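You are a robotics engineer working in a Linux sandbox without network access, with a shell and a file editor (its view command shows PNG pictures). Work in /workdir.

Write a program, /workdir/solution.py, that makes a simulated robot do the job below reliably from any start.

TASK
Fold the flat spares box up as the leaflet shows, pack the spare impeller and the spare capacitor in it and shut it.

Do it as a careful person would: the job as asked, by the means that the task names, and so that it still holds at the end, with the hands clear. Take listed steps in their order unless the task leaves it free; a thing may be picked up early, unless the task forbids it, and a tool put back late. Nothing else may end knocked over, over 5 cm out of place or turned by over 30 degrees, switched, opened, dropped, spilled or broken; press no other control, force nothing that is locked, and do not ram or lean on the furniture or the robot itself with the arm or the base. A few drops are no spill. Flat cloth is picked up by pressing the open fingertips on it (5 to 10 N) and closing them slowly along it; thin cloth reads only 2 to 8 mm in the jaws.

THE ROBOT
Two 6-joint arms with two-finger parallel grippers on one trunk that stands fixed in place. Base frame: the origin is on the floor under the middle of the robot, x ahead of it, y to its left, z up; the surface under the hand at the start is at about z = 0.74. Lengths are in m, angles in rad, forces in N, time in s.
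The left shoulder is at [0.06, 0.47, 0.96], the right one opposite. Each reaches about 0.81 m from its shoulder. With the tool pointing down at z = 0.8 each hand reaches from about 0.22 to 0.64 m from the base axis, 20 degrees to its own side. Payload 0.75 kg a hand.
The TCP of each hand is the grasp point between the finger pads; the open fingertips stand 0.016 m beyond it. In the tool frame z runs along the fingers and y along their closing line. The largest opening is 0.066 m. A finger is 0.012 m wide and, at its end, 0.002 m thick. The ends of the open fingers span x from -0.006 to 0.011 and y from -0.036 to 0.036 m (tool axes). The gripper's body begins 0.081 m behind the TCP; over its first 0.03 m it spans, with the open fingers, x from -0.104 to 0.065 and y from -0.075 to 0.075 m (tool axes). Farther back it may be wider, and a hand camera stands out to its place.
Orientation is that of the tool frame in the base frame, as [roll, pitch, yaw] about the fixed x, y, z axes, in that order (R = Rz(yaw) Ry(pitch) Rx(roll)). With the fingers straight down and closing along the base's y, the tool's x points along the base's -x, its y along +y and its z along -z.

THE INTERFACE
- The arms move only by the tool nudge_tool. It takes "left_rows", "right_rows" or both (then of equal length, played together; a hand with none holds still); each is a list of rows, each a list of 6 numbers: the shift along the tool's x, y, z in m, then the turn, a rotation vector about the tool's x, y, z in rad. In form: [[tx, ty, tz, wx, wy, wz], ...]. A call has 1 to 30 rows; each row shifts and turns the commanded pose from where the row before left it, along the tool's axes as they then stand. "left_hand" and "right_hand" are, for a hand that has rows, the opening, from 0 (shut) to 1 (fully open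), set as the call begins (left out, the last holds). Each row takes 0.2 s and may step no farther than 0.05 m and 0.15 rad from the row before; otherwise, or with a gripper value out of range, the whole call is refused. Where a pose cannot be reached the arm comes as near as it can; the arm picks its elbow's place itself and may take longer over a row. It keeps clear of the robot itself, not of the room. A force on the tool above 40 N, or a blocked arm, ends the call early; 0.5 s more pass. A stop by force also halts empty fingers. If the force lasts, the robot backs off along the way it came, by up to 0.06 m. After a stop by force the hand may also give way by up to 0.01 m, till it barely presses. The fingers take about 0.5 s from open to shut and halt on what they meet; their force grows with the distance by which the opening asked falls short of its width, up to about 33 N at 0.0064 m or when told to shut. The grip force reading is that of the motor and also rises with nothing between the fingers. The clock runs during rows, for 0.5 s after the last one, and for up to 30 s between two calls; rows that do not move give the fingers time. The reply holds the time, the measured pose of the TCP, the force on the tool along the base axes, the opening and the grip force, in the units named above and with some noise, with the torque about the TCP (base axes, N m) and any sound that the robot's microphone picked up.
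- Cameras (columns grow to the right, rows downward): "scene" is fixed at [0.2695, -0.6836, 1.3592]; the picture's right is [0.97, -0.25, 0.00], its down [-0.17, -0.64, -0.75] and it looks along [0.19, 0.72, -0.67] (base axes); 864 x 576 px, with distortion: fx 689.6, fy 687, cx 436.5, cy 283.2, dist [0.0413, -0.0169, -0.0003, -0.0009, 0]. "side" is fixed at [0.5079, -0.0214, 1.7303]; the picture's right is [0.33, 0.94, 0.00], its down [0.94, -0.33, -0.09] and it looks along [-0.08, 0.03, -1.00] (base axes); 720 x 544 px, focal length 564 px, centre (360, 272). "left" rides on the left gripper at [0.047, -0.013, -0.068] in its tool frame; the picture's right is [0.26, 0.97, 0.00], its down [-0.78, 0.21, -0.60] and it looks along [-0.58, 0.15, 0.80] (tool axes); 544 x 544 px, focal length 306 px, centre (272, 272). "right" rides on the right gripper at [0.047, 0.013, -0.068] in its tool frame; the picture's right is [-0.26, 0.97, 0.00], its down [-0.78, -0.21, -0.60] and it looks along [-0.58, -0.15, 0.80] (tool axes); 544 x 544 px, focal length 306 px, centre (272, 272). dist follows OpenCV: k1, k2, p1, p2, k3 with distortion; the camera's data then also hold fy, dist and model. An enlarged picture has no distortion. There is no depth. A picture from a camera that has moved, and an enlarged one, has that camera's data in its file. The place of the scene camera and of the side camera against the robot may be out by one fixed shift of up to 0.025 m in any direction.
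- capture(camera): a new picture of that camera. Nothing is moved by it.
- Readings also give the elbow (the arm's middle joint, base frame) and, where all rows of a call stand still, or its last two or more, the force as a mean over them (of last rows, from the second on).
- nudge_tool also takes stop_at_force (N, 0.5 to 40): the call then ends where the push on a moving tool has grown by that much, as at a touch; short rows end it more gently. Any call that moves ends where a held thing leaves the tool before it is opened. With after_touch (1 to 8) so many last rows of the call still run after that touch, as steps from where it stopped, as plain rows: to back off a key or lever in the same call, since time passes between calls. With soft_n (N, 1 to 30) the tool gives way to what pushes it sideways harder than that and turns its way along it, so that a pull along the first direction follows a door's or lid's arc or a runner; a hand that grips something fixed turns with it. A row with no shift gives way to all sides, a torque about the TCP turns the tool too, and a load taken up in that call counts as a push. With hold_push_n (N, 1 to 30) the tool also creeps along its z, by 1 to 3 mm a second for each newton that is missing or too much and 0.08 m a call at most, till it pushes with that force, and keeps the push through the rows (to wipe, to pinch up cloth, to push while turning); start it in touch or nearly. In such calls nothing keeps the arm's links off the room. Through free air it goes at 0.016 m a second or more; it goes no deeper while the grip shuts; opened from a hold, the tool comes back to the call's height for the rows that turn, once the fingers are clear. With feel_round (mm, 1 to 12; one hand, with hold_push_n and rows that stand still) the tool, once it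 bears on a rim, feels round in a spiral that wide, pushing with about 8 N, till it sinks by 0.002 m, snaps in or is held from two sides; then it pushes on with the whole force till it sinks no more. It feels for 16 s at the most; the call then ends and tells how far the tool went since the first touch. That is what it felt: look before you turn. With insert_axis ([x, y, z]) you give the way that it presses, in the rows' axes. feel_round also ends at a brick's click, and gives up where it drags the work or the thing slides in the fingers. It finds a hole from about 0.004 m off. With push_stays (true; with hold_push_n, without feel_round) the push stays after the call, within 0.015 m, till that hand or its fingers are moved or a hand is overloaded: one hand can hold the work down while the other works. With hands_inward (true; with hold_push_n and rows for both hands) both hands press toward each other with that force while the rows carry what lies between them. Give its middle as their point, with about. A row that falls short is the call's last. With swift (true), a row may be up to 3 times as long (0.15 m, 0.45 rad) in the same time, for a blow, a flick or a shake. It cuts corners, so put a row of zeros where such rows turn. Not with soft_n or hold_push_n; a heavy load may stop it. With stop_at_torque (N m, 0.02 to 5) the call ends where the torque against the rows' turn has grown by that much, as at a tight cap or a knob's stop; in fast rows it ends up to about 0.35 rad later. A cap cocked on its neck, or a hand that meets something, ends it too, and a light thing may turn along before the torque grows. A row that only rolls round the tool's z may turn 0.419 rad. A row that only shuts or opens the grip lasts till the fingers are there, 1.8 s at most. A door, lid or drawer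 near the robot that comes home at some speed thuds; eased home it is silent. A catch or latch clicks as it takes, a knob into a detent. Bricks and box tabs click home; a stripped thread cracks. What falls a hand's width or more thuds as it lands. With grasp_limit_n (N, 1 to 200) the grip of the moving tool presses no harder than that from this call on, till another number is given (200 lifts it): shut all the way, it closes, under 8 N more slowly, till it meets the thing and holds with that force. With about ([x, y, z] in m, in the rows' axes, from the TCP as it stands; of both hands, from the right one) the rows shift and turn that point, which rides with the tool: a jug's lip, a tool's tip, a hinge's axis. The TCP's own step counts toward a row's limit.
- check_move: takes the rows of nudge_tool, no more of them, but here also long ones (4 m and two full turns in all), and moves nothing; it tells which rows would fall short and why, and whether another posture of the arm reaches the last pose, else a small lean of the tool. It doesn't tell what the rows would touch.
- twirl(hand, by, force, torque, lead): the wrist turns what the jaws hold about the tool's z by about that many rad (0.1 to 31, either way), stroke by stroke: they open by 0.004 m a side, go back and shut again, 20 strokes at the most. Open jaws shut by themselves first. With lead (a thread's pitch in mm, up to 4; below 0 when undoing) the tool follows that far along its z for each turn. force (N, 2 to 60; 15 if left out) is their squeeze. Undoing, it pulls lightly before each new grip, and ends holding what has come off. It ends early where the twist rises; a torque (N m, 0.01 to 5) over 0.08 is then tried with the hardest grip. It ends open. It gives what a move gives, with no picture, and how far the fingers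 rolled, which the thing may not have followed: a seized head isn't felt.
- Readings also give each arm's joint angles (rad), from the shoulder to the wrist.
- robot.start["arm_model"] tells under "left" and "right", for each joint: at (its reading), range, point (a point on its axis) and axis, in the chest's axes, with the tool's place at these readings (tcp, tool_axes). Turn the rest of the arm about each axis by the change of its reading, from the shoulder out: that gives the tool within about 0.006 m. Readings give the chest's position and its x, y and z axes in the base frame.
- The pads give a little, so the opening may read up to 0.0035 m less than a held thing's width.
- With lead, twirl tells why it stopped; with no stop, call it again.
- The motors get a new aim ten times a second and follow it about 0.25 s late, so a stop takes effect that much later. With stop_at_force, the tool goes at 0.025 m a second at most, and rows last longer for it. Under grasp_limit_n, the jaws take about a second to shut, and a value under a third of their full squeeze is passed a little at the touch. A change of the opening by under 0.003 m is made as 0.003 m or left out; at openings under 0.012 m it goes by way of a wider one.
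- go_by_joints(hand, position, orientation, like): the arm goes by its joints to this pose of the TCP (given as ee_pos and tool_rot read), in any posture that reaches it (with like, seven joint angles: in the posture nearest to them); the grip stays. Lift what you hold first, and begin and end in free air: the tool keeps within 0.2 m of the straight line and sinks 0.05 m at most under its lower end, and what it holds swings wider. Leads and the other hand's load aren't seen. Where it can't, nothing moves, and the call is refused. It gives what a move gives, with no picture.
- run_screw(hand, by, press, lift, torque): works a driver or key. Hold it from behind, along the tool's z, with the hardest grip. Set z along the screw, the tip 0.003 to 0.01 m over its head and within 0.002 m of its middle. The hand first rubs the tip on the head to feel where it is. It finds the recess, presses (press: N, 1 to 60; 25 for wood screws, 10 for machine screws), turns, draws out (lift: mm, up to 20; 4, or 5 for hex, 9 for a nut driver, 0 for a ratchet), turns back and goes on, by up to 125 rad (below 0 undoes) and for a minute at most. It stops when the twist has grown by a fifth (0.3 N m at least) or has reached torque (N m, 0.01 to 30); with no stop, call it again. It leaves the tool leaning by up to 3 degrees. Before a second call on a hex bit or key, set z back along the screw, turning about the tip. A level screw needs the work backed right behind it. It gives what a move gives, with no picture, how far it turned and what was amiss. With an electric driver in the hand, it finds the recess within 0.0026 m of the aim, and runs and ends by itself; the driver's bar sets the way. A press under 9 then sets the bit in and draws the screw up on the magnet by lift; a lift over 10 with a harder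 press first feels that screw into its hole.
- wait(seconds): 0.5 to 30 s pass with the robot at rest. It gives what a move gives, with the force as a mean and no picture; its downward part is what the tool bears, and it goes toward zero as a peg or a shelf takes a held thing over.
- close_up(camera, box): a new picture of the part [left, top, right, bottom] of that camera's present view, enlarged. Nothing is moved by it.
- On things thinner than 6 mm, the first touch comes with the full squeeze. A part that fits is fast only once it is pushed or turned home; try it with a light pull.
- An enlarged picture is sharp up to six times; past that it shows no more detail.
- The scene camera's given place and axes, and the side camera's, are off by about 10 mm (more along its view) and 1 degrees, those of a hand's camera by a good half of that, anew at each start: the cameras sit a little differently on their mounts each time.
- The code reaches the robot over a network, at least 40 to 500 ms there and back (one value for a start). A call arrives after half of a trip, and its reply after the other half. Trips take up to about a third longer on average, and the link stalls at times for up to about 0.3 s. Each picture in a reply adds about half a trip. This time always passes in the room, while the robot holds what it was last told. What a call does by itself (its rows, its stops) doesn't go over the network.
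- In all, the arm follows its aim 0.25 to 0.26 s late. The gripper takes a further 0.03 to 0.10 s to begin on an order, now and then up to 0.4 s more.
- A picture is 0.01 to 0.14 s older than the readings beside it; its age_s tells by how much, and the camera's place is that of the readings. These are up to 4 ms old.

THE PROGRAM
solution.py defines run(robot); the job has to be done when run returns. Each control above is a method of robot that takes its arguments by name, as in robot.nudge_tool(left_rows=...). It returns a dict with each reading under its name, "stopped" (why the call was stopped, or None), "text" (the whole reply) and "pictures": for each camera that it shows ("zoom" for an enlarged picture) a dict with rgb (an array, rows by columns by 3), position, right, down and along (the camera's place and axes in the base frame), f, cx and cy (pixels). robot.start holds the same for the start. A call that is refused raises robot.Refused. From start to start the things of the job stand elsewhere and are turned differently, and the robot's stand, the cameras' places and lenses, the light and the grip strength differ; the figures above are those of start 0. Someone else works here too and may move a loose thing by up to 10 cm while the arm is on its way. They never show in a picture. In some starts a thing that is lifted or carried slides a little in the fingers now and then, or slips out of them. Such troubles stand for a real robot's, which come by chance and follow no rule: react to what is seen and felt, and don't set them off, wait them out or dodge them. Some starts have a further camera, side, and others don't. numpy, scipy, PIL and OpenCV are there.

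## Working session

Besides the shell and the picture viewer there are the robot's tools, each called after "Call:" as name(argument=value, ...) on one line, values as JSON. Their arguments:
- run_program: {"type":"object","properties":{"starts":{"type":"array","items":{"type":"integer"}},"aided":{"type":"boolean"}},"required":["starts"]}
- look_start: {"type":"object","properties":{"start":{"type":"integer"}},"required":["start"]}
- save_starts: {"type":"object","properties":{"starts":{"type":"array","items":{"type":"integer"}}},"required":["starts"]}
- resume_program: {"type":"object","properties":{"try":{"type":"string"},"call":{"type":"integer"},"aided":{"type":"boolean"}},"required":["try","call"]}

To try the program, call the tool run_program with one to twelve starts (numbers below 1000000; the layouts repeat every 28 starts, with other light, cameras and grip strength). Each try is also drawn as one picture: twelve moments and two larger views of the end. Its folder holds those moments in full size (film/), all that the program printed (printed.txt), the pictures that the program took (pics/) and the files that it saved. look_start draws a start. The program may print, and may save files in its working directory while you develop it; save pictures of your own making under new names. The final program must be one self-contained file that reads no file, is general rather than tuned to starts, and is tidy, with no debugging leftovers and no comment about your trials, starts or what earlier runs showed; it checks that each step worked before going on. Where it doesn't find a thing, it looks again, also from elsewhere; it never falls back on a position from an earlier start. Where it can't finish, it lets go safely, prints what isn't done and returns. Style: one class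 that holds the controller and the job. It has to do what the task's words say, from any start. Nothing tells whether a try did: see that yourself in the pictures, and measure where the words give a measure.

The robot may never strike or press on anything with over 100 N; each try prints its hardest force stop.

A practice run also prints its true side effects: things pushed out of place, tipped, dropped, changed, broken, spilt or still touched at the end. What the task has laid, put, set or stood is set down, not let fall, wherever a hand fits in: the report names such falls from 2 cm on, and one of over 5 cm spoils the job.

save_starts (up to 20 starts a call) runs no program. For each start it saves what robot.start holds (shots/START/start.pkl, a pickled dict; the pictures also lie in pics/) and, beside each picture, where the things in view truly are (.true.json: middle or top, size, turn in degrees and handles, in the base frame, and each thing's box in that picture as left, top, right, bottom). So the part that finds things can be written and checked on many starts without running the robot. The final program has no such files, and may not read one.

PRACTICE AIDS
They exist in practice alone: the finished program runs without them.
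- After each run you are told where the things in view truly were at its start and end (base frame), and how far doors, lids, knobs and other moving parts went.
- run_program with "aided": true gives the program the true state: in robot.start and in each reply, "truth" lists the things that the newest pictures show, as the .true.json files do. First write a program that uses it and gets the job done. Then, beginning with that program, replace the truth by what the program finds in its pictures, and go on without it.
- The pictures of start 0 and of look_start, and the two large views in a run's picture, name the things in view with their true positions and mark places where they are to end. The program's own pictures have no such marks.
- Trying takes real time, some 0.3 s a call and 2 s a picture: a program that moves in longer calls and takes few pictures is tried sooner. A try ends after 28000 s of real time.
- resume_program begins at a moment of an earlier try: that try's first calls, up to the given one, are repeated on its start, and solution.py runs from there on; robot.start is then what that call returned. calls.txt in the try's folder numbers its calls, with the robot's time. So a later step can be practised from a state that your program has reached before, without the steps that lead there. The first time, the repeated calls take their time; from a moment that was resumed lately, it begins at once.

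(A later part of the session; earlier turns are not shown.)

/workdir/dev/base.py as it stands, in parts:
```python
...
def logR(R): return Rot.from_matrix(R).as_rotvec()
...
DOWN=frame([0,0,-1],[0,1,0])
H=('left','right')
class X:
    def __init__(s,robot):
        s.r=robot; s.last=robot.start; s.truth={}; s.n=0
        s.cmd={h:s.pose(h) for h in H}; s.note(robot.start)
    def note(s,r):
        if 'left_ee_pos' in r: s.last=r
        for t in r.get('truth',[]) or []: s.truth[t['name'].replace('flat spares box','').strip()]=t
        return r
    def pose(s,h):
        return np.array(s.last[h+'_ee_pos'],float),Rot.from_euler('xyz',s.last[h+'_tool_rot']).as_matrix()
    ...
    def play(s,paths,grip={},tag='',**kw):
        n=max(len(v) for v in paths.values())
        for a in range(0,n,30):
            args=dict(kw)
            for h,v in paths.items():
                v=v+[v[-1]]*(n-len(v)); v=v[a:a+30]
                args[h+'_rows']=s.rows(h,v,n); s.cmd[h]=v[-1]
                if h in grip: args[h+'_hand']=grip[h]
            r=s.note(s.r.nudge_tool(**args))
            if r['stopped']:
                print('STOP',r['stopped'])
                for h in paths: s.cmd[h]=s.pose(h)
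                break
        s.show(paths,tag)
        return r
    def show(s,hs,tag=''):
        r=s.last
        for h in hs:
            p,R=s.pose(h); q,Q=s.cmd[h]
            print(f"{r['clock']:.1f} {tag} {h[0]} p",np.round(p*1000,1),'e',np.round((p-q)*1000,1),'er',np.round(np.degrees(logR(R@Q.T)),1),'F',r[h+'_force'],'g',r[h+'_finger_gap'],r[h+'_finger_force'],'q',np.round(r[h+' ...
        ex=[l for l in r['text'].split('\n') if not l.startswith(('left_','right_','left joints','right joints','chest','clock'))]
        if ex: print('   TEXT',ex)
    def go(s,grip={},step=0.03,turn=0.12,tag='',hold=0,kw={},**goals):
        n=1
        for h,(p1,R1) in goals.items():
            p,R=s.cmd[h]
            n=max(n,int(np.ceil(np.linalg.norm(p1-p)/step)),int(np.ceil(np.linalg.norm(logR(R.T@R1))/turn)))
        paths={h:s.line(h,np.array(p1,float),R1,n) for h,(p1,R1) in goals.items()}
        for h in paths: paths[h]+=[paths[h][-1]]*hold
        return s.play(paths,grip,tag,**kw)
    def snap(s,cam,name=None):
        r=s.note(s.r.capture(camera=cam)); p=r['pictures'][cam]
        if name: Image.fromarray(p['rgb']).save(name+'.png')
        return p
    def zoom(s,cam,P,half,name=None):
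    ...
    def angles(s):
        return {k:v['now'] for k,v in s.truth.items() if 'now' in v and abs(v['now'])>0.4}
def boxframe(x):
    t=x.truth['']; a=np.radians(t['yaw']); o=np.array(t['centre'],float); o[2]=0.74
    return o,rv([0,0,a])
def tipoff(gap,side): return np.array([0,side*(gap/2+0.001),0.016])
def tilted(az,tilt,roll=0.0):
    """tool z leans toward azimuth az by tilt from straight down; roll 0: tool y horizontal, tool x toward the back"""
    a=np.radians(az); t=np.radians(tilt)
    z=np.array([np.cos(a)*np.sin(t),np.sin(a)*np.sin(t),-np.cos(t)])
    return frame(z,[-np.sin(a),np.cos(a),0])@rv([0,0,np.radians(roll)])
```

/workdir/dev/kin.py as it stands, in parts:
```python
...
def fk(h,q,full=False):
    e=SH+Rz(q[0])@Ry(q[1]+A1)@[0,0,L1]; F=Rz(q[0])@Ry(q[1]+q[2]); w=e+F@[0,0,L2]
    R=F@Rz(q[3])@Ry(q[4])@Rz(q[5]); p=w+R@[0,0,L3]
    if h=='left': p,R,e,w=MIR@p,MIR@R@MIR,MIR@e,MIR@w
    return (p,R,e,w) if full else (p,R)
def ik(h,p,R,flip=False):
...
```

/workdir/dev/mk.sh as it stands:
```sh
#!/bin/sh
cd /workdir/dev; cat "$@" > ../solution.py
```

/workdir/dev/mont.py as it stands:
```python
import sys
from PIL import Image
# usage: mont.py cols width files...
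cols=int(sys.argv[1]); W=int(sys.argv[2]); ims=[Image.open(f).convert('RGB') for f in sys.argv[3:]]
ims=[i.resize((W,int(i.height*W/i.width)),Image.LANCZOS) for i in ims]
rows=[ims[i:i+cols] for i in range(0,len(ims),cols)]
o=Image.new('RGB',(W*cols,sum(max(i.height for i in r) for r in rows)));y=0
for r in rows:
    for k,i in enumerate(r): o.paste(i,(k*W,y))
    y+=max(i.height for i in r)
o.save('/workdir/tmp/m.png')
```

Call:
run_program(starts=[5], aided=true)

```text
start 5: the program ran to its end; ended at 23 s after 25 calls; force stops 9, the hardest at 55 N; side effects: sp box is still touched; picture: runs/006_start5/film.png
truly, at the start (base frame, m): flat spares box middle [0.387, -0.017, 0.741], turned -14.0 degrees; spare impeller middle [0.534, -0.287, 0.752], turned -124.0 degrees; flat spares box inside top [0.387, -0.015, 0.743], turned -14.0 degrees; spare capacitor middle [0.41, 0.456, 0.752], turned 113.0 degrees; flat spares box inner wall middle [0.349, -0.166, 0.741], turned to 0.0 degrees (shut 90.0, open 0.0); flat spares box wall top middle [0.355, -0.14, 0.741], turned to -0.0 degrees (shut 90.0, open 0.0); flat spares box front wall middle [0.362, -0.114, 0.741], turned to -0.0 degrees (shut 90.0, open 0.0); flat spares box right front ear middle [0.478, -0.146, 0.741], turned to -0.0 degrees (shut 90.0, open 0.0); flat spares box left front ear middle [0.245, -0.087, 0.741], turned to -0.0 degrees (shut 90.0, open 0.0); flat spares box right side middle [0.503, -0.047, 0.741], turned to 0.0 degrees (shut 90.0, open 0.0); flat spares box left lid wing middle [0.329, 0.202, 0.741], turned to 0.0 degrees (shut 90.0, open 0.0); flat spares box left back ear middle [0.295, 0.109, 0.741], turned to 0.0 degrees (shut 90.0, open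 0.0); flat spares box lid middle [0.435, 0.172, 0.741], turned to 0.0 degrees (shut 90.0, open 0.0); flat spares box left side middle [0.27, 0.012, 0.741], turned to 0.0 degrees (shut 90.0, open 0.0); flat spares box back wall middle [0.411, 0.08, 0.741], turned to -0.0 degrees (shut 90.0, open 0.0); flat spares box lid flap middle [0.457, 0.26, 0.741], turned to 0.0 degrees (shut 90.0, open 0.0)
truly, at the end (base frame, m): flat spares box middle [0.395, -0.005, 0.741], turned -14.0 degrees; spare impeller middle [0.534, -0.287, 0.752], turned -124.0 degrees; flat spares box inside top [0.395, -0.004, 0.743], turned -14.0 degrees; spare capacitor middle [0.41, 0.456, 0.752], turned 113.0 degrees; flat spares box inner wall middle [0.359, -0.154, 0.742], turned to -0.0 degrees (shut 90.0, open 0.0); flat spares box wall top middle [0.365, -0.129, 0.742], turned to -0.0 degrees (shut 90.0, open 0.0); flat spares box front wall middle [0.371, -0.103, 0.742], turned to 0.0 degrees (shut 90.0, open 0.0); flat spares box back wall middle [0.418, 0.092, 0.741], turned to -0.0 degrees (shut 90.0, open 0.0); flat spares box left side middle [0.278, 0.023, 0.742], turned to 0.1 degrees (shut 90.0, open 0.0); flat spares box right side middle [0.511, -0.033, 0.742], turned to 0.1 degrees (shut 90.0, open 0.0); flat spares box left front ear middle [0.254, -0.077, 0.742], turned to 0.0 degrees (shut 90.0, open 0.0); flat spares box left back ear middle [0.301, 0.12, 0.742], turned to 0.1 degrees (shut 90.0, open 0.0); flat spares box right back ear middle [0.535, 0.064, 0.742], turned to 0.2 degrees (shut 90.0, open 0.0); flat spares box right front ear middle [0.487, -0.133, 0.742], turned to 0.0 degrees (shut 90.0, open 0.0); flat spares box lid middle [0.44, 0.185, 0.741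], turned to 0.0 degrees (shut 90.0, open 0.0); flat spares box left lid wing middle [0.334, 0.213, 0.742], turned to 0.0 degrees (shut 90.0, open 0.0)
truly, parts that move: flat spares box inner wall turns from 90 (shut) to 0 (open) degrees: 0 at the start, 0 to 0 on the way, -0 at the end; flat spares box wall top turns from 90 (shut) to 0 (open) degrees: -0 at the start, -0 to -0 on the way, -0 at the end; flat spares box front wall turns from 90 (shut) to 0 (open) degrees: -0 at the start, -0 to 0.1 on the way, 0 at the end; flat spares box right front ear turns from 90 (shut) to 0 (open) degrees: -0 at the start, -0 to -0 on the way, 0 at the end; flat spares box left front ear turns from 90 (shut) to 0 (open) degrees: -0 at the start, -0 to -0 on the way, 0 at the end; flat spares box right side turns from 90 (shut) to 0 (open) degrees: 0 at the start, 0 to 0.1 on the way, 0.1 at the end; flat spares box left lid wing turns from 90 (shut) to 0 (open) degrees: 0 at the start, 0 to 0 on the way, 0 at the end; flat spares box left back ear turns from 90 (shut) to 0 (open) degrees: 0 at the start, 0 to 0.1 on the way, 0.1 at the end
l passed its limit at 46 N (the readings are from after the stop); the commanded pose is now the measured one']
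{} [0.39, -0.021, 0.741]
STOP stopped in row 2 (right hand): the force on the tool passed its limit at 48 N (the readings are from after the stop); the commanded pose is now the measured one
17.0 y-165 r p [ 345.4 -202.6  780.3] e [0. 0. 0.] er [0. 0. 0.] F [0.1, -1.9, 2.8] g 0.0658 0.0 q [0.44 0.51 2.39 2.09 0.78 1.86]
   TEXT ['stops so far: 8, the hardest at 55 N', 'stopped in row 2 (right hand): the force on the tool passed its limit at 48 N (the readings are from after the stop); the commanded pose is now the measured one']
{} [0.39, -0.021, 0.741]
STOP stopped in row 2 (right hand): the force on the tool passed its limit at 42 N (the readings are from after the stop); the commanded pose is now the measured one
18.0 y-160 r p [ 347.7 -198.3  780.4] e [0. 0. 0.] er [0. 0. 0.] F [-0.3, -1.5, 2.9] g 0.0658 0.0 q [0.45 0.51 2.38 2.1  0.77 1.86]
   TEXT ['stops so far: 9, the hardest at 55 N', 'stopped in row 2 (right hand): the force on the tool passed its limit at 42 N (the readings are from after the stop); the commanded pose is now the measured one']
{} [0.39, -0.021, 0.741]
19.2 z0 r p [ 352.  -169.7  780.7] e [-0.3 -2.5  4.1] er [-0.2 -0.6  0.1] F [-4.5, -6.1, 6.8] g 0.066 0.0 q [0.53 0.53 2.31 2.12 0.72 1.89]
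   TEXT ['stops so far: 9, the hardest at 55 N']
{} [0.394, -0.006, 0.741]
20.0 z5 r p [ 351.5 -169.   780. ] e [-0.8 -1.8 -1.6] er [-0.1  0.1 -0.2] F [-2.4, -2.7, 1.8] g 0.0653 0.0 q [0.53 0.53 2.31 2.12 0.71 1.91]
   TEXT ['stops so far: 9, the hardest at 55 N']
{} [0.395, -0.005, 0.742]
20.7 z10 r p [ 350.8 -169.3  780.1] e [-1.5 -2.1 -6.5] er [-0.4  0.4 -0.1] F [1.2, 0.8, -4.7] g 0.0658 0.1 q [0.53 0.52 2.31 2.1  0.7  1.92]
   TEXT ['stops so far: 9, the hardest at 55 N']
{} [0.395, -0.005, 0.741]
21.8 z15 r p [ 350.7 -169.6  782.7] e [-1.6 -2.4 -8.9] er [-0.8  0.6 -0.1] F [3.5, 1.1, -7.8] g 0.066 0.0 q [0.53 0.51 2.3  2.08 0.7  1.94]
   TEXT ['stops so far: 9, the hardest at 55 N']
{} [0.395, -0.005, 0.741]
22.6 z20 r p [ 351.7 -168.9  788. ] e [-0.6 -1.7 -8.6] er [-0.7  0.5  0. ] F [4.8, 1.7, -7.2] g 0.066 0.1 q [0.53 0.5  2.31 2.07 0.69 1.96]
   TEXT ['stops so far: 9, the hardest at 55 N']
{} [0.395, -0.005, 0.741]
23.3 z30 r p [ 351.8 -168.7  799. ] e [-0.5 -1.5 -7.6] er [-0.6  0.3  0.1] F [6.2, 3.3, -7.7] g 0.066 0.0 q [0.53 0.46 2.31 2.04 0.68 2.01]
   TEXT ['stops so far: 9, the hardest at 55 N']
{} [0.395, -0.005, 0.741]
```

```bash
cd /workdir/dev; python3 - <<'E'
s=open('base.py').read()
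s=s.replace("H=('left','right')","H=('left','right')\nLOG=open('log.txt','w')\n_print=print\ndef print(*a): _print(*a,file=LOG,flush=True)")
s=s.replace("'chest','clock'))]","'chest','clock','stops so','stopped in'))]")
s=s.replace("print('STOP',r['stopped'])","print('STOP',r['stopped'][:110])")
s+='''
def touch(x,h,depth=0.03,f=5,d=(0,0,-1)):
    p,R=x.cmd[h]
    r=x.go(**{h:(p+np.array(d)*depth,R)},step=0.003,kw={'stop_at_force':f},tag='touch')
    return x.pose(h)[0]
def st(x,tag=''):
    t=x.truth['']; print('     ',tag,x.angles(),t['centre'],t['yaw'],t['tilt'])
'''
open('base.py','w').write(s)
E
sed -i 's/^def print(\*a): _print/def print(*a): _print/' base.py
cat > e3.py <<'E'
def run(robot):
    x=X(robot); o,B=boxframe(x)
    W=lambda a,b,c: o+B@np.array([a,b,c])/1000
    RL=tilted(-70,35)
    tl=tipoff(0,0)
    RR=tilted(10,8,90)
    side=-1 if RR[2,1]>0 else 1
    tr=tipoff(0.066,side)
    print(ik('right',W(-160,-40,40)-RR@tr,RR))
    x.go(left=(W(-30,55,60)-RL@tl,RL),right=(np.array([0.32,-0.2,0.9]),RR),grip={'left':0},tag='over')
    x.go(left=(W(-30,55,20)-RL@tl,RL))
    p=touch(x,'left',0.035)
    x.go(left=(p+[0,0,-0.018],RL),tag='press'); st(x)
    o,B=boxframe(x)
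    x.go(right=(W(-156,-40,50)-RR@tr,RR),tag='over')
    x.go(right=(W(-156,-40,20)-RR@tr,RR),tag='over')
    p=touch(x,'right',0.035)
    z0=(p+RR@tr)[2]-0.74; print('z0',z0)
    x.snap('right','h0'); x.zoom('scene',W(-120,-40,20),0.07,'s0')
    x.go(right=(W(-156,-40,z0*1000-5)-RR@tr,RR),tag='down'); st(x)
    for a in (-148,-143,-138):
        x.go(right=(W(a,-40,z0*1000-5)-RR@tr,RR),tag=f'x{a}'); st(x)
    x.snap('right','h1'); x.zoom('scene',W(-120,-40,20),0.07,'s1')
    for a in (5,10,20,30,45,60,75,90,105,120):
        r=40; t=np.radians(a)
        x.go(right=(W(-96.5-r*np.cos(t),-40,z0*1000+r*np.sin(t)+2)-RR@tr,RR),tag=f'a{a}',step=0.004); st(x)
        if a in(20,60,120): x.snap('right',f'h2_{a}'); x.zoom('scene',W(-120,-40,20),0.07,f's2_{a}')
    x.go(right=(W(-120,-40,100)-RR@tr,RR),tag='up'); st(x)
    for i in range(3): x.note(robot.wait(seconds=3)); x.snap('scene'); st(x)
E
./mk.sh base.py kin.py e3.py; cat > last.sh <<'E'
#!/bin/sh
ls -d /workdir/runs/* | tail -${1:-1} | head -1
E
chmod +x last.sh
```

```text
(no output)
```

Call:
run_program(starts=[0], aided=true)

```text
start 0: the program ran to its end; ended at 49 s after 38 calls; force stops 0; side effects: sp box is still touched; picture: runs/007_start0/film.png
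truly, at the start (base frame, m): flat spares box middle [0.456, -0.031, 0.741], turned 10.0 degrees; spare impeller middle [0.522, -0.322, 0.752], turned 36.0 degrees; flat spares box inside top [0.456, -0.029, 0.743], turned 10.0 degrees; spare capacitor middle [0.493, 0.332, 0.752], turned 87.0 degrees; flat spares box left lid wing middle [0.315, 0.146, 0.741], turned to 0.0 degrees (shut 90.0, open 0.0); flat spares box left back ear middle [0.321, 0.047, 0.741], turned to 0.0 degrees (shut 90.0, open 0.0); flat spares box lid middle [0.424, 0.161, 0.741], turned to 0.0 degrees (shut 90.0, open 0.0); flat spares box back wall middle [0.439, 0.068, 0.741], turned to -0.0 degrees (shut 90.0, open 0.0); flat spares box left front ear middle [0.355, -0.152, 0.741], turned to -0.0 degrees (shut 90.0, open 0.0); flat spares box left side middle [0.338, -0.051, 0.741], turned to 0.0 degrees (shut 90.0, open 0.0); flat spares box lid flap middle [0.409, 0.251, 0.741], turned to 0.0 degrees (shut 90.0, open 0.0); flat spares box front wall middle [0.473, -0.13, 0.741], turned to -0.0 degrees (shut 90.0, open 0.0); flat spares box wall top middle [0.477, -0.157, 0.741], turned to -0.0 degrees (shut 90.0, open 0.0); flat spares box inner wall middle [0.482, -0.183, 0.741], turned to 0.0 degrees (shut 90.0, open 0.0); flat spares box right lid wing middle [0.531, 0.183, 0.741], turned to 0.0 degrees (shut 90.0, open 0.0); flat spares box right back ear middle [0.558, 0.087, 0.741], turned to 0.0 degrees (shut 90.0, open 0.0)
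truly, at the end (base frame, m): flat spares box middle [0.465, -0.033, 0.742], turned 11.0 degrees; spare impeller middle [0.522, -0.322, 0.752], turned 36.0 degrees; flat spares box inside top [0.465, -0.031, 0.743], turned 11.0 degrees; spare capacitor middle [0.493, 0.332, 0.752], turned 87.0 degrees; flat spares box back wall middle [0.446, 0.066, 0.742], turned to -0.0 degrees (shut 90.0, open 0.0); flat spares box left back ear middle [0.329, 0.043, 0.742], turned to 0.0 degrees (shut 90.0, open 0.0); flat spares box left side middle [0.347, -0.055, 0.742], turned to -0.0 degrees (shut 90.0, open 0.0); flat spares box left front ear middle [0.366, -0.156, 0.742], turned to 0.0 degrees (shut 90.0, open 0.0); flat spares box lid middle [0.429, 0.159, 0.742], turned to 0.0 degrees (shut 90.0, open 0.0); flat spares box front wall middle [0.483, -0.132, 0.742], turned to 0.0 degrees (shut 90.0, open 0.0); flat spares box left lid wing middle [0.32, 0.142, 0.742], turned to 0.0 degrees (shut 90.0, open 0.0); flat spares box right back ear middle [0.564, 0.087, 0.742], turned to 0.0 degrees (shut 90.0, open 0.0); flat spares box wall top middle [0.488, -0.158, 0.742], turned to -0.0 degrees (shut 90.0, open 0.0); flat spares box right side middle [0.583, -0.011, 0.742], turned to 0.1 degrees (shut 90.0, open 0.0); flat spares box inner wall middle [0.493, -0.184, 0.742], turned to -0.0 degrees (shut 90.0, open 0.0); flat spares box right lid wing middle [0.537, 0.182, 0.742], turned to 0.0 degrees (shut 90.0, open 0.0)
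truly, parts that move: flat spares box left lid wing turns from 90 (shut) to 0 (open) degrees: 0 at the start, 0 to 0 on the way, 0 at the end; flat spares box left back ear turns from 90 (shut) to 0 (open) degrees: 0 at the start, 0 to 0 on the way, 0 at the end; flat spares box lid turns from 90 (shut) to 0 (open) degrees: 0 at the start, -0.1 to 0 on the way, 0 at the end; flat spares box back wall turns from 90 (shut) to 0 (open) degrees: -0 at the start, -0 to 0.1 on the way, -0 at the end; flat spares box left front ear turns from 90 (shut) to 0 (open) degrees: -0 at the start, -0 to -0 on the way, 0 at the end; flat spares box left side turns from 90 (shut) to 0 (open) degrees: 0 at the start, 0 to 0.1 on the way, -0 at the end; flat spares box lid flap turns from 90 (shut) to 0 (open) degrees: 0 at the start, 0 to 0 on the way, 0 at the end; flat spares box front wall turns from 90 (shut) to 0 (open) degrees: -0 at the start, -0 to -0 on the way, 0 at the end
```

```bash
cd $(/workdir/dev/last.sh); cat log.txt | sed 's/ q \[.*//' | cut -c1-200; python3 ../../dev/mont.py 5 340 s0.png s1.png s2_20.png s2_60.png s2_120.png h0.png h1.png h2_20.png h2_60.png h2_120.png
```

```text
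[ 0.9816  0.5615  1.6668 -0.1378  0.8211  2.4672]
3.1 over l p [411.5  27.  818.3] e [-2.3  0.4  5.2] er [ 0.2  0.  -0.5] F [-5.9, 7.0, 2.8] g 0.0 26.3
3.1 over r p [ 319.7 -198.8  899.6] e [-0.3  1.2 -0.4] er [-0.2  0.4  0.5] F [4.1, 5.1, 1.4] g 0.0661 0.1
4.2  l p [411.8  26.1 778.9] e [-2.  -0.5  5.8] er [-0.   0.  -0.3] F [-6.8, 5.3, 3.6] g 0.0 26.0
STOP stopped in row 8 (left hand): the force on the tool changed by as much as was asked; the commanded pose now li
6.6 touch l p [413.1  24.7 762.5] e [0. 0. 0.] er [0. 0. 0.] F [-0.3, -0.4, 2.0] g 0.0 25.8
7.5 press l p [414.6  21.4 762.1] e [ 1.5 -3.3 17.6] er [-1.2 -0.3 -0.3] F [-7.6, 9.2, 14.3] g 0.0 25.6
       {} [0.459, -0.034, 0.741] 10.0 0
9.2 over r p [341.8 -97.6 812.5] e [-1.5 -2.6  1.9] er [-0.2  0.4  0.3] F [-4.7, -7.0, 2.1] g 0.0661 0.0
10.3 over r p [344.7 -93.2 784.9] e [1.4 1.8 4.3] er [ 0.3 -0.1  0.3] F [2.8, 2.3, 3.9] g 0.0661 0.0
STOP stopped in row 11 (right hand): the force on the tool changed by as much as was asked; the commanded pose now 
13.2 touch r p [344.7 -92.7 760.1] e [0. 0. 0.] er [0. 0. 0.] F [-1.2, -1.0, 0.8] g 0.0661 0.0
z0 -0.0004761745325073674
15.3 down r p [345.  -92.8 760.2] e [1.7 2.2 5.1] er [ 0.2 -0.2  0.1] F [3.4, 3.0, 7.1] g 0.0661 0.1
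       {} [0.46, -0.035, 0.741] 10.0 0
16.2 x-148 r p [349.3 -92.7 760.3] e [-1.9  0.9  5.2] er [ 0.5 -0.3 -0.1] F [-5.3, -7.6, 1.9] g 0.0661 0.1
       {} [0.46, -0.035, 0.741] 10.0 0
17.1 x-143 r p [355.  -92.4 760.5] e [-1.1  0.4  5.4] er [ 0.5 -0.4 -0.1] F [-6.8, -7.7, 2.2] g 0.0661 0.0
       {} [0.46, -0.035, 0.741] 10.0 0
18.0 x-138 r p [360.  -90.8 760.4] e [-1.   1.1  5.3] er [ 0.4 -0.5 -0. ] F [-7.0, -8.1, 1.9] g 0.0661 0.1
       {} [0.465, -0.033, 0.741] 11.0 0
20.6 a5 r p [359.6 -93.3 761.5] e [-3.  -1.7 -4.1] er [-0.4  0.2 -0. ] F [-3.7, -4.7, -0.3] g 0.0661 0.0
       {} [0.465, -0.033, 0.742] 11.0 0
21.5 a10 r p [360.  -93.7 762. ] e [-3.1 -2.2 -7. ] er [-0.7  0.4 -0. ] F [-4.0, -3.9, -2.9] g 0.0661 0.0
       {} [0.465, -0.033, 0.742] 11.0 0
22.6 a20 r p [360.4 -95.7 763.4] e [ -4.5  -4.5 -12.4] er [-1.1  0.7 -0. ] F [-0.9, -2.4, -3.6] g 0.0661 0.1
       {} [0.465, -0.033, 0.742] 11.0 0
25.0 a30 r p [362.2 -95.4 766.6] e [ -5.6  -4.7 -15.5] er [-1.4  1.  -0.1] F [-1.1, -0.7, -5.0] g 0.0661 0.1
       {} [0.465, -0.033, 0.742] 11.0 0
26.3 a45 r p [369.  -94.9 775.4] e [ -5.   -5.3 -15. ] er [-1.4  1.  -0.1] F [-1.4, -0.8, -5.5] g 0.0661 0.1
       {} [0.465, -0.033, 0.742] 11.0 0
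27.6 a60 r p [377.6 -91.5 785. ] e [ -4.6  -3.3 -11.7] er [-1.1  0.7 -0.1] F [-1.7, -2.0, -5.0] g 0.0661 0.0
       {} [0.465, -0.033, 0.742] 11.0 0
30.1 a75 r p [388.6 -88.4 795.4] e [-3.1 -1.9 -5.3] er [-0.5  0.3 -0.1] F [-3.5, -4.4, -1.7] g 0.0661 0.0
       {} [0.465, -0.033, 0.742] 11.0 0
31.4 a90 r p [400.9 -84.  806.6] e [-1.   0.7  4.5] er [ 0.4 -0.3 -0.1] F [-7.5, -7.9, 1.1] g 0.0661 0.1
       {} [0.465, -0.033, 0.742] 11.0 0
32.7 a105 r p [410.5 -81.7 805.6] e [-1.6  1.2  4.9] er [ 0.4 -0.3 -0.1] F [-8.6, -8.6, 0.2] g 0.0661 0.1
       {} [0.465, -0.033, 0.742] 11.0 0
34.0 a120 r p [420.6 -80.8 801.4] e [-1.   0.4  4.7] er [ 0.4 -0.3 -0.1] F [-7.4, -9.1, 1.6] g 0.0661 0.0
       {} [0.465, -0.033, 0.742] 11.0 0
36.6 up r p [379.7 -89.4 847.9] e [  1.   -0.6 -12.7] er [-0.6  0.6 -0.1] F [6.8, 8.6, -3.3] g 0.0661 0.0
       {} [0.465, -0.033, 0.742] 11.0 0
       {} [0.465, -0.033, 0.742] 11.0 0
       {} [0.465, -0.033, 0.742] 11.0 0
       {} [0.465, -0.033, 0.742] 11.0 0
```

View /workdir/tmp/m.png

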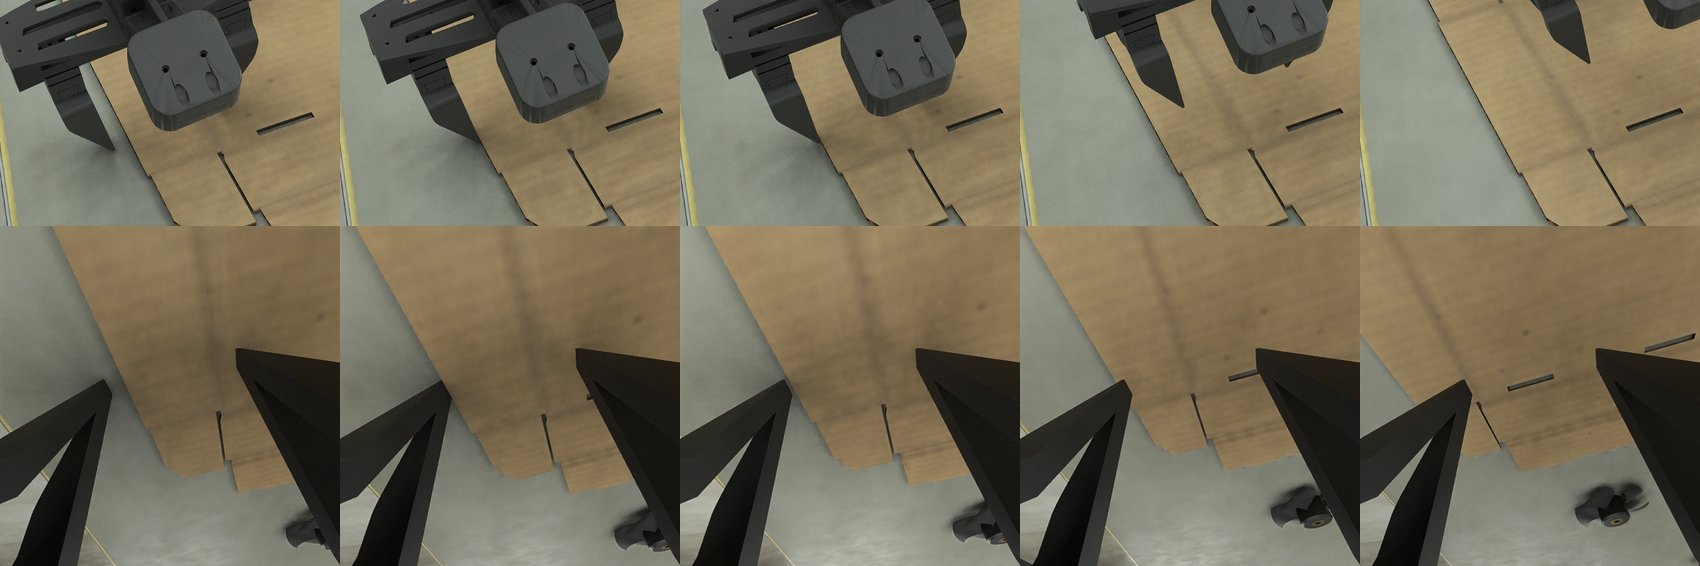

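```bash
cd /workdir/dev; python3 - <<'E'
s=open('base.py').read()
s=s.replace("        r=s.last\n        for h in hs:","        r=s.last\n        DATA.append(({k:v for k,v in r.items() if k not in('pictures','text')},dict(s.cmd),tag)); pickle.dump(DATA,open('data.pkl','wb'))\n        for h in hs:")
s=s.replace("class X:","DATA=[]\nclass X:")
open('base.py','w').write(s)
E
cat > e4.py <<'E'
def run(robot):
    x=X(robot); o,B=boxframe(x)
    W=lambda a,b,c: o+B@np.array([a,b,c])/1000
    RL=tilted(33+180,8,90); RR=tilted(33,8,90)
    t=tipoff(0,0)*[0,0,1]; Y=45
    print(ik('right',W(-160,Y,0)-RR@t,RR),ik('left',W(160,Y,0)-RL@t,RL))
    x.go(left=(np.array([0.42,0.21,0.92]),RL),right=(np.array([0.30,-0.2,0.92]),RR),grip={'left':0,'right':0},tag='over')
    def both(a,z,tag,**k): x.go(left=(W(a,Y,z+zl)-RL@t,RL),right=(W(-a,Y,z+zr)-RR@t,RR),tag=tag,**k); st(x)
    zl=zr=0
    both(160,60,'over'); both(160,20,'over')
    zl=(touch(x,'left',0.04)+RL@t)[2]*1000-740
    zr=(touch(x,'right',0.04)+RR@t)[2]*1000-740
    print(zl,zr)
    both(160,-5,'down')
    for a in (148,140,132): both(a,-5,f'x{a}',step=0.004)
    x.zoom('scene',W(0,Y,20),0.17,'s0')
    for a,z in ((132,5),(132,15),(130,22),(126,30),(120,38),(110,44),(100,46),(90,44)):
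        both(a,z,f'a{a}',step=0.004)
        if a in (130,110,90): x.zoom('scene',W(0,Y,20),0.17,f's{a}')
    both(150,80,'up')
    for i in range(3): x.note(robot.wait(seconds=3)); x.snap('scene'); st(x)
E
./mk.sh base.py kin.py e4.py
```

```text
(no output)
```

Call:
run_program(starts=[4], aided=true)

```text
start 4: the program ran to its end; ended at 41 s after 28 calls; force stops 0; side effects: none; picture: runs/008_start4/film.png
truly, at the start (base frame, m): flat spares box middle [0.402, 0.002, 0.741], turned 33.0 degrees; spare impeller middle [0.652, -0.211, 0.752], turned -87.0 degrees; flat spares box inside top [0.401, 0.003, 0.743], turned 33.0 degrees; spare capacitor middle [0.52, 0.293, 0.752], turned 132.0 degrees; flat spares box right lid wing middle [0.385, 0.228, 0.741], turned to 0.0 degrees (shut 90.0, open 0.0); flat spares box lid middle [0.295, 0.165, 0.741], turned to -0.0 degrees (shut 90.0, open 0.0); flat spares box right back ear middle [0.448, 0.151, 0.741], turned to 0.0 degrees (shut 90.0, open 0.0); flat spares box lid flap middle [0.245, 0.241, 0.741], turned to 0.0 degrees (shut 90.0, open 0.0); flat spares box back wall middle [0.347, 0.086, 0.741], turned to -0.0 degrees (shut 90.0, open 0.0); flat spares box left lid wing middle [0.202, 0.107, 0.741], turned to 0.0 degrees (shut 90.0, open 0.0); flat spares box right side middle [0.503, 0.068, 0.741], turned to 0.0 degrees (shut 90.0, open 0.0); flat spares box left back ear middle [0.247, 0.019, 0.741], turned to 0.0 degrees (shut 90.0, open 0.0); flat spares box left side middle [0.302, -0.064, 0.741], turned to 0.0 degrees (shut 90.0, open 0.0); flat spares box right front ear middle [0.559, -0.018, 0.741], turned to -0.0 degrees (shut 90.0, open 0.0); flat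 spares box front wall middle [0.458, -0.082, 0.741], turned to -0.0 degrees (shut 90.0, open 0.0); flat spares box wall top middle [0.472, -0.104, 0.741], turned to -0.0 degrees (shut 90.0, open 0.0)
truly, at the end (base frame, m): flat spares box middle [0.402, 0.002, 0.741], turned 33.0 degrees; spare impeller middle [0.652, -0.211, 0.752], turned -87.0 degrees; flat spares box inside top [0.401, 0.003, 0.743], turned 33.0 degrees; spare capacitor middle [0.52, 0.293, 0.752], turned 132.0 degrees; flat spares box left side middle [0.302, -0.064, 0.741], turned to 0.0 degrees (shut 90.0, open 0.0); flat spares box left back ear middle [0.247, 0.019, 0.741], turned to 0.0 degrees (shut 90.0, open 0.0); flat spares box right side middle [0.503, 0.068, 0.741], turned to 0.0 degrees (shut 90.0, open 0.0); flat spares box right back ear middle [0.448, 0.151, 0.741], turned to 0.0 degrees (shut 90.0, open 0.0); flat spares box left front ear middle [0.358, -0.15, 0.741], turned to -0.0 degrees (shut 90.0, open 0.0); flat spares box left lid wing middle [0.202, 0.107, 0.741], turned to 0.0 degrees (shut 90.0, open 0.0); flat spares box back wall middle [0.347, 0.086, 0.741], turned to -0.0 degrees (shut 90.0, open 0.0); flat spares box right front ear middle [0.559, -0.018, 0.741], turned to -0.0 degrees (shut 90.0, open 0.0); flat spares box right lid wing middle [0.385, 0.228, 0.741], turned to 0.0 degrees (shut 90.0, open 0.0); flat spares box front wall middle [0.458, -0.082, 0.741], turned to -0.0 degrees (shut 90.0, open 0.0); flat spares box lid middle [0.295, 0.165, 0.741], turned to -0.0 degrees (shut 90.0, open 0.0); flat spares box wall top middle [0.472, -0.104, 0.741], turned to -0.0 degrees (shut 90.0, open 0.0)
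truly, parts that move: flat spares box right lid wing turns from 90 (shut) to 0 (open) degrees: 0 at the start, 0 to 0 on the way, 0 at the end; flat spares box lid turns from 90 (shut) to 0 (open) degrees: -0 at the start, -0 to -0 on the way, -0 at the end; flat spares box right back ear turns from 90 (shut) to 0 (open) degrees: 0 at the start, 0 to 0 on the way, 0 at the end; flat spares box lid flap turns from 90 (shut) to 0 (open) degrees: 0 at the start, 0 to 0 on the way, 0 at the end; flat spares box back wall turns from 90 (shut) to 0 (open) degrees: -0 at the start, -0 to -0 on the way, -0 at the end; flat spares box left lid wing turns from 90 (shut) to 0 (open) degrees: 0 at the start, 0 to 0 on the way, 0 at the end; flat spares box right side turns from 90 (shut) to 0 (open) degrees: 0 at the start, 0 to 0 on the way, 0 at the end; flat spares box left back ear turns from 90 (shut) to 0 (open) degrees: 0 at the start, 0 to 0 on the way, 0 at the end
```

```bash
cd $(/workdir/dev/last.sh); cat log.txt | sed 's/ q \[.*//' | cut -c1-200; python3 ../../dev/mont.py 2 600 s0.png s130.png s110.png s90.png
```

```text
[ 1.1997  0.629   1.7331 -0.1313  0.6701  2.293 ] [0.6007 1.0828 0.8058 0.1334 1.3091 2.7093]
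4.3 over l p [421.6 209.  926.6] e [ 1.6 -1.   6.6] er [-0.6 -0.6 -0.6] F [3.1, -1.9, 3.8] g 0.0 25.7
4.3 over r p [ 299.2 -206.1  915.5] e [-0.8 -6.1 -4.5] er [-1.4  0.2 -0.1] F [-5.7, -5.5, 0.4] g 0.0 26.1
6.4 over l p [514.6 128.7 817.8] e [1.1 0.6 2. ] er [-0.4  0.  -0. ] F [-15.0, 10.0, -0.1] g 0.0 25.8
6.4 over r p [243.3 -58.1 808.4] e [ 1.9 -9.5 -7.4] er [-1.8 -0.1 -0.3] F [-3.1, -8.2, 0.7] g 0.0 25.8
       {} [0.402, 0.002, 0.741] 33.0 0
7.5 over l p [517.3 126.3 781.3] e [ 3.8 -1.8  5.5] er [-0.4 -0.1  0.2] F [-0.6, 1.2, 2.0] g 0.0 25.8
7.5 over r p [244.8 -52.7 773.8] e [ 3.4 -4.1 -2. ] er [-1.3 -0.5 -0.2] F [0.1, -0.2, 3.2] g 0.0 25.4
       {} [0.402, 0.002, 0.741] 33.0 0
STOP stopped in row 3 (left hand): the force on the tool changed by as much as was asked; the commanded pose now li
8.7 touch l p [517.4 126.5 779.7] e [0. 0. 0.] er [0. 0. 0.] F [-12.8, 8.0, 0.2] g 0.0 26.1
STOP stopped in row 4 (right hand): the force on the tool changed by as much as was asked; the commanded pose now l
10.2 touch r p [244.3 -52.9 771.8] e [0. 0. 0.] er [0. 0. 0.] F [-0.8, -2.5, -0.2] g 0.0 25.5
23.855710900134795 15.955710900134932
11.1 down l p [515.5 128.  775.3] e [ 2.  -0.1  0.6] er [-0.2  0.1  0.2] F [5.5, -4.1, -0.4] g 0.0 26.2
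11.1 down r p [244.  -47.5 772.1] e [2.6 1.1 5.3] er [ 0.1 -0.4  0. ] F [1.6, -0.6, 5.1] g 0.0 25.9
       {} [0.402, 0.002, 0.741] 33.0 0
12.6 x148 l p [501.5 125.7 762.4] e [ -2.    4.1 -12.3] er [ 0.8  1.3 -0. ] F [16.6, -12.2, -4.3] g 0.0 26.2
12.6 x148 r p [248.9 -42.1 771.8] e [-2.6 -0.   5. ] er [ 0.6  0.  -0.1] F [-5.4, -9.6, 2.1] g 0.0 25.6
       {} [0.402, 0.002, 0.741] 33.0 0
13.9 x140 l p [495.7 121.9 761.7] e [ -1.1   4.7 -13. ] er [ 0.9  1.3 -0. ] F [17.5, -11.5, -4.3] g 0.0 25.6
13.9 x140 r p [256.1 -37.7 770.8] e [-2.1  0.   4. ] er [ 0.5 -0.   0. ] F [-5.3, -9.7, 1.4] g 0.0 26.3
       {} [0.402, 0.002, 0.741] 33.0 0
15.0 x132 l p [488.5 117.  761. ] e [ -1.6   4.2 -13.7] er [ 0.8  1.3 -0.1] F [16.2, -11.5, -3.6] g 0.0 26.1
15.0 x132 r p [264.1 -32.7 771.3] e [-0.8  0.7  4.5] er [ 0.5 -0.  -0.1] F [-4.7, -9.7, 1.6] g 0.0 25.4
       {} [0.402, 0.002, 0.741] 33.0 0
17.0 a132 l p [488.6 116.7 770.4] e [ -1.5   3.9 -14.3] er [0.8 1.1 0.1] F [8.7, -5.6, -5.6] g 0.0 25.9
17.0 a132 r p [263.2 -36.4 770.9] e [-1.7 -3.  -5.9] er [-0.6  0.4 -0.1] F [-3.0, -3.6, -2.3] g 0.0 25.7
       {} [0.402, 0.002, 0.741] 33.0 0
18.3 a132 l p [487.3 116.7 779.2] e [ -2.8   3.9 -15.5] er [0.9 1.3 0.1] F [4.3, -2.4, -5.4] g 0.0 25.5
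18.3 a132 r p [262.2 -38.8 772.8] e [ -2.7  -5.4 -14. ] er [-1.3  0.7 -0.1] F [-0.2, -0.1, -5.3] g 0.0 26.1
       {} [0.402, 0.002, 0.741] 33.0 0
19.4 a130 l p [486.2 115.6 784.9] e [ -2.2   3.8 -16.8] er [0.9 1.4 0.1] F [3.8, -1.8, -4.0] g 0.0 25.8
19.4 a130 r p [262.6 -38.2 778.9] e [ -4.   -5.9 -14.9] er [-1.5  0.8 -0.1] F [-1.4, -2.3, -5.7] g 0.0 26.1
       {} [0.402, 0.002, 0.741] 33.0 0
21.4 a126 l p [484.2 112.1 795.5] e [ -0.8   2.5 -14.2] er [ 0.8  1.  -0. ] F [11.1, -7.0, -4.2] g 0.0 26.2
21.4 a126 r p [265.6 -35.7 787. ] e [ -4.4  -5.6 -14.8] er [-1.5  0.8 -0.1] F [-1.9, -1.5, -5.0] g 0.0 25.9
       {} [0.402, 0.002, 0.741] 33.0 0
22.7 a120 l p [480.1 108.9 804.7] e [  0.1   2.6 -13. ] er [0.6 0.8 0.1] F [14.1, -10.6, -3.1] g 0.0 25.9
22.7 a120 r p [270.8 -31.6 795.2] e [ -4.2  -4.8 -14.6] er [-1.5  0.8 -0.1] F [-1.5, -3.0, -4.6] g 0.0 25.7
       {} [0.402, 0.002, 0.741] 33.0 0
24.0 a110 l p [472.3 102.2 811. ] e [  0.7   1.3 -12.7] er [0.6 0.8 0.1] F [14.2, -11.1, -3.3] g 0.0 25.9
24.0 a110 r p [279.6 -24.9 807.1] e [-3.8 -3.5 -8.7] er [-1.1  0.7  0. ] F [-2.3, -4.0, -3.7] g 0.0 25.5
       {} [0.402, 0.002, 0.741] 33.0 0
25.9 a100 l p [462.2  97.6 813. ] e [ -1.    2.2 -12.7] er [ 0.8  1.  -0. ] F [15.1, -11.5, -1.8] g 0.0 25.6
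25.9 a100 r p [289.7 -16.4 820.5] e [-2.1 -0.5  2.7] er [-0.  0.  0.] F [-5.0, -9.4, 0.3] g 0.0 25.5
       {} [0.402, 0.002, 0.741] 33.0 0
27.2 a90 l p [453.7  92.  811.5] e [ -1.1   2.  -12.2] er [ 0.9  0.9 -0.1] F [14.4, -12.1, -2.2] g 0.0 25.7
27.2 a90 r p [298.3 -10.3 820.4] e [-1.8  0.2  4.6] er [ 0.3 -0.1  0.1] F [-5.9, -11.2, 1.1] g 0.0 25.8
       {} [0.402, 0.002, 0.741] 33.0 0
29.3 up l p [501.2 120.1 866.6] e [-4.  -2.5  6.9] er [-0.4 -0.4  0.2] F [-15.5, 11.6, -1.3] g 0.0 25.9
29.3 up r p [251.5 -44.9 843.1] e [ 1.7 -1.7 -8.7] er [-1.1  0.6 -0.1] F [6.0, 10.8, -2.0] g 0.0 26.0
       {} [0.402, 0.002, 0.741] 33.0 0
       {} [0.402, 0.002, 0.741] 33.0 0
       {} [0.402, 0.002, 0.741] 33.0 0
       {} [0.402, 0.002, 0.741] 33.0 0
```

View /workdir/tmp/m.png

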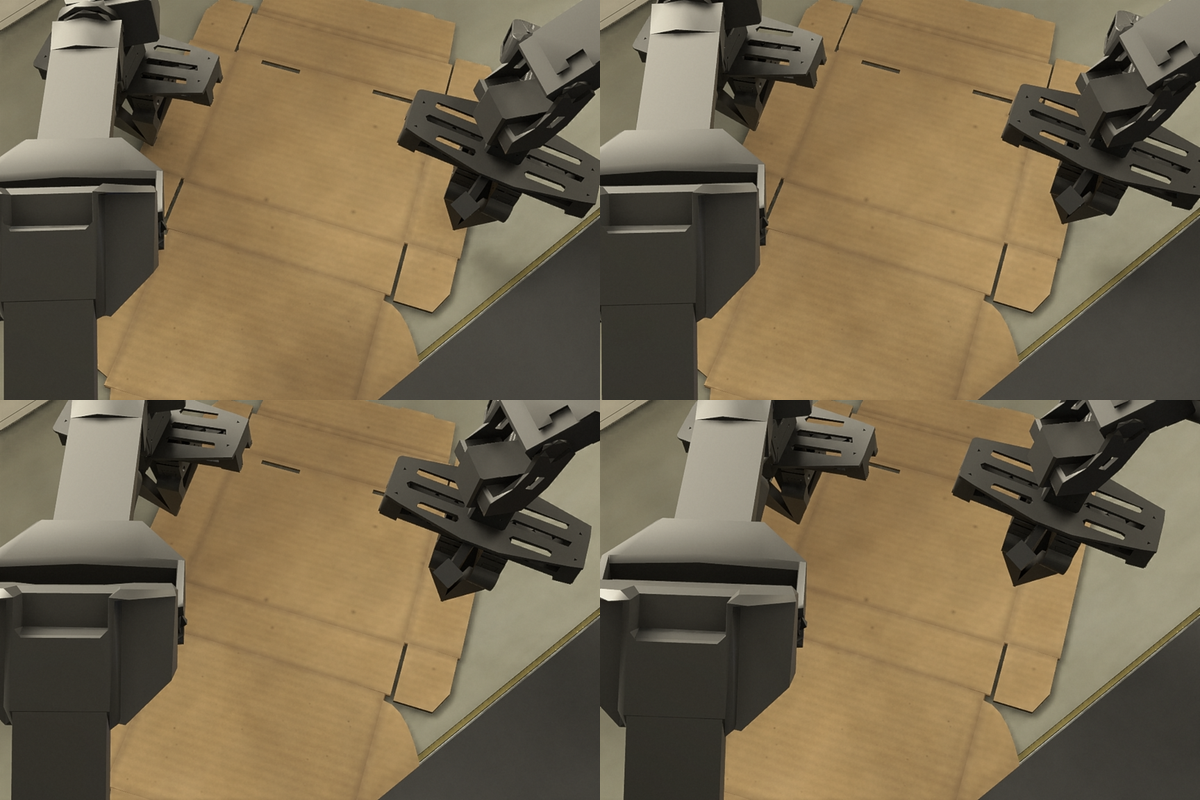

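```bash
cd /workdir/dev; cat > off.py <<'E'
import builtins,sys
s=open('/workdir/dev/base.py').read().replace("LOG=open('log.txt','w')","LOG=sys.stdout")
exec(s); exec(open('/workdir/dev/kin.py').read())
def jac(h,q):
    p,R=fk(h,q); J=np.zeros((6,6))
    for i in range(6):
        d=np.zeros(6); d[i]=1e-5; p2,R2=fk(h,q+d); J[:3,i]=(p2-p)/1e-5; J[3:,i]=logR(R2@R.T)/1e-5
    return J
E
python3 - <<'E'
exec(open('/workdir/dev/off.py').read())
D=pickle.load(open('/workdir/runs/008_start4/data.pkl','rb'))
for h in H:
    E=[];T=[];prev=None
    for r,cmd,tag in D:
        q=ik(h,np.array(r[h+'_ee_pos']),Rot.from_euler('xyz',r[h+'_tool_rot']).as_matrix()); qc=ik(h,*cmd[h])
        tau=jac(h,q).T@np.r_[r[h+'_force'],r[h+'_torque']]
        if prev is not None: print(h[0],tag.ljust(5),'dq',np.round((q-prev)*1000).astype(int),'e',np.round((q-qc)*1000).astype(int),'tau',np.round(tau,2))
        prev=q
E
```

```text
l over  dq [  29  605 -715    3  114   54] e [-4 -4  1  6 -1 -5] tau [ 0.56  2.41  4.44 -0.02  3.39 -0.02]
l over  dq [  1  67  -9   0 -60  -3] e [ -3   8 -34   4  21   3] tau [-0.32 -0.72 -0.02 -0.09  0.47  0.01]
l touch dq [ 0  0  6 -1 -8 -3] e [0 0 0 0 0 0] tau [ 0.73  2.34  3.84  0.02  2.75 -0.03]
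l touch dq [ 0  1 -4  0  2  0] e [ 0  1 -4  0  2  0] tau [ 0.42  0.5   0.64  0.09  0.43 -0.02]
l down  dq [-1  1 15  1 -8  0] e [ -3   8 -17   4   9   0] tau [-0.04 -1.13 -1.9   0.08 -1.47  0.02]
l x148  dq [ 18  -4  53  -1 -24  11] e [ -5  28 -12   2  11  -4] tau [-0.25 -1.41 -4.63  0.1  -3.91 -0.04]
l x140  dq [ 12 -10  23   0 -13  10] e [ -6  32 -18   0  15  -4] tau [-1.01 -1.52 -4.83 -0.15 -4.   -0.04]
l x132  dq [ 14 -15  32   3 -21  10] e [ -5  31 -13   1   9  -5] tau [-0.68 -1.66 -4.75 -0.09 -3.72 -0.07]
l a132  dq [  1 -17   1  -2  14   6] e [-4 30 -9  0  4 -2] tau [-0.69  0.88 -1.84 -0.22 -2.42 -0.01]
l a132  dq [  1 -16   2  -1  17   4] e [-3 29 -2  0  1 -1] tau [-0.54  1.8  -0.29 -0.21 -1.38  0.01]
l a130  dq [ 2 -9 -1  2 11  3] e [-4 33 -6  2  1 -3] tau [-0.58  1.22 -0.39 -0.24 -1.16 -0.04]
l a126  dq [  8 -19   1  -2  11   8] e [ -3  31 -12   0   3  -3] tau [-1.   -0.09 -2.85 -0.23 -2.94 -0.04]
l a120  dq [  9 -25  16   1   2  11] e [-4 27 -7  1 -2 -3] tau [-0.69 -1.29 -4.4   0.01 -3.83  0.01]
l a110  dq [ 18 -18  13   1   2  18] e [ -3  31 -16   2   3  -1] tau [-0.64 -1.16 -4.45 -0.01 -3.93 -0.05]
l a100  dq [ 18 -21  33   0 -10  15] e [-2 27 -8  0  3 -2] tau [-0.96 -1.58 -4.69 -0.01 -3.58 -0.01]
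l a90   dq [ 18 -11  26   0 -18  14] e [-1 26 -8 -1  3 -2] tau [-0.62 -1.33 -4.58  0.1  -3.5  -0.03]
l up    dq [ -93    7 -203   -5  174  -63] e [  7 -28  30   2 -14   9] tau [ 0.25  2.27  4.61 -0.11  3.58  0.02]
r over  dq [ 330  473 -304  -65 -138  382] e [ -6   8  15 -17   7   9] tau [-0.26  1.31  3.49  0.11  2.03  0.  ]
r over  dq [  2  82  -4 -16 -89  21] e [ -3   7  -4 -21  17  13] tau [-0.16 -1.17 -0.44  0.02  0.25  0.06]
r touch dq [-1  3  0  6 -2 -7] e [ -4  10  -4 -15  14   7] tau [ 0.01  0.17  0.34 -0.    0.01  0.02]
r touch dq [ 0  1  0  0 -1  0] e [0 0 0 0 0 0] tau [-0.08  0.36  0.88 -0.04  0.3  -0.03]
r down  dq [  2   0  -1   5 -24  -1] e [-2 -9 -6 -7 10  2] tau [-0.6  -2.01 -0.9  -0.29  0.23 -0.2 ]
r x148  dq [-10  15 -28  18   7 -21] e [  3 -17  13   5  -5   2] tau [ 0.54  0.87  3.65  0.25  1.88 -0.02]
r x140  dq [-11  19 -34   2  15 -15] e [  3 -14  12   3  -5   1] tau [0.4  1.17 3.76 0.21 1.88 0.  ]
r x132  dq [-12  18 -39   4  19 -14] e [  1 -13   6   4  -2   0] tau [ 0.13  1.    3.55  0.1   1.82 -0.03]
r a132  dq [-1  1 -2  2 22 -4] e [ 0 10  5  3 -2  0] tau [ 0.66  1.7   2.09  0.18  0.66 -0.07]
r a132  dq [ 0 -5  0  2 18 -3] e [ 0 26  7  3 -7  0] tau [ 0.12  2.33  1.16  0.02 -0.1  -0.04]
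r a130  dq [ 0 -9 -8  2 21 -3] e [ 2 26 10  3 -6  3] tau [0.15 2.97 2.23 0.11 0.39 0.  ]
r a126  dq [ -4  -7 -20   3  27  -8] e [ 3 25 10  2 -6  4] tau [ 0.57  2.53  1.85  0.16  0.25 -0.04]
r a120  dq [ -7  -1 -33   4  33 -11] e [ 3 26  7  2 -4  4] tau [ 0.06  2.58  2.24  0.07  0.53 -0.02]
r a110  dq [-12   1 -48   6  39 -20] e [ 3 13  7  4  1  1] tau [0.14 2.28 2.4  0.16 0.72 0.03]
r a100  dq [-10  -1 -49   0  27 -12] e [ 3 -8  5  0  3  3] tau [ 0.13  1.13  3.41  0.08  1.9  -0.01]
r a90   dq [-11  25 -46   3  15 -15] e [  3 -13   6   0   1   2] tau [ 0.07  0.96  3.77  0.06  2.24 -0.02]
r up    dq [  60 -172  222   -8  -18   69] e [-6 23 -8  4  6 -7] tau [-0.52 -0.28 -3.59 -0.25 -2.17  0.03]
```

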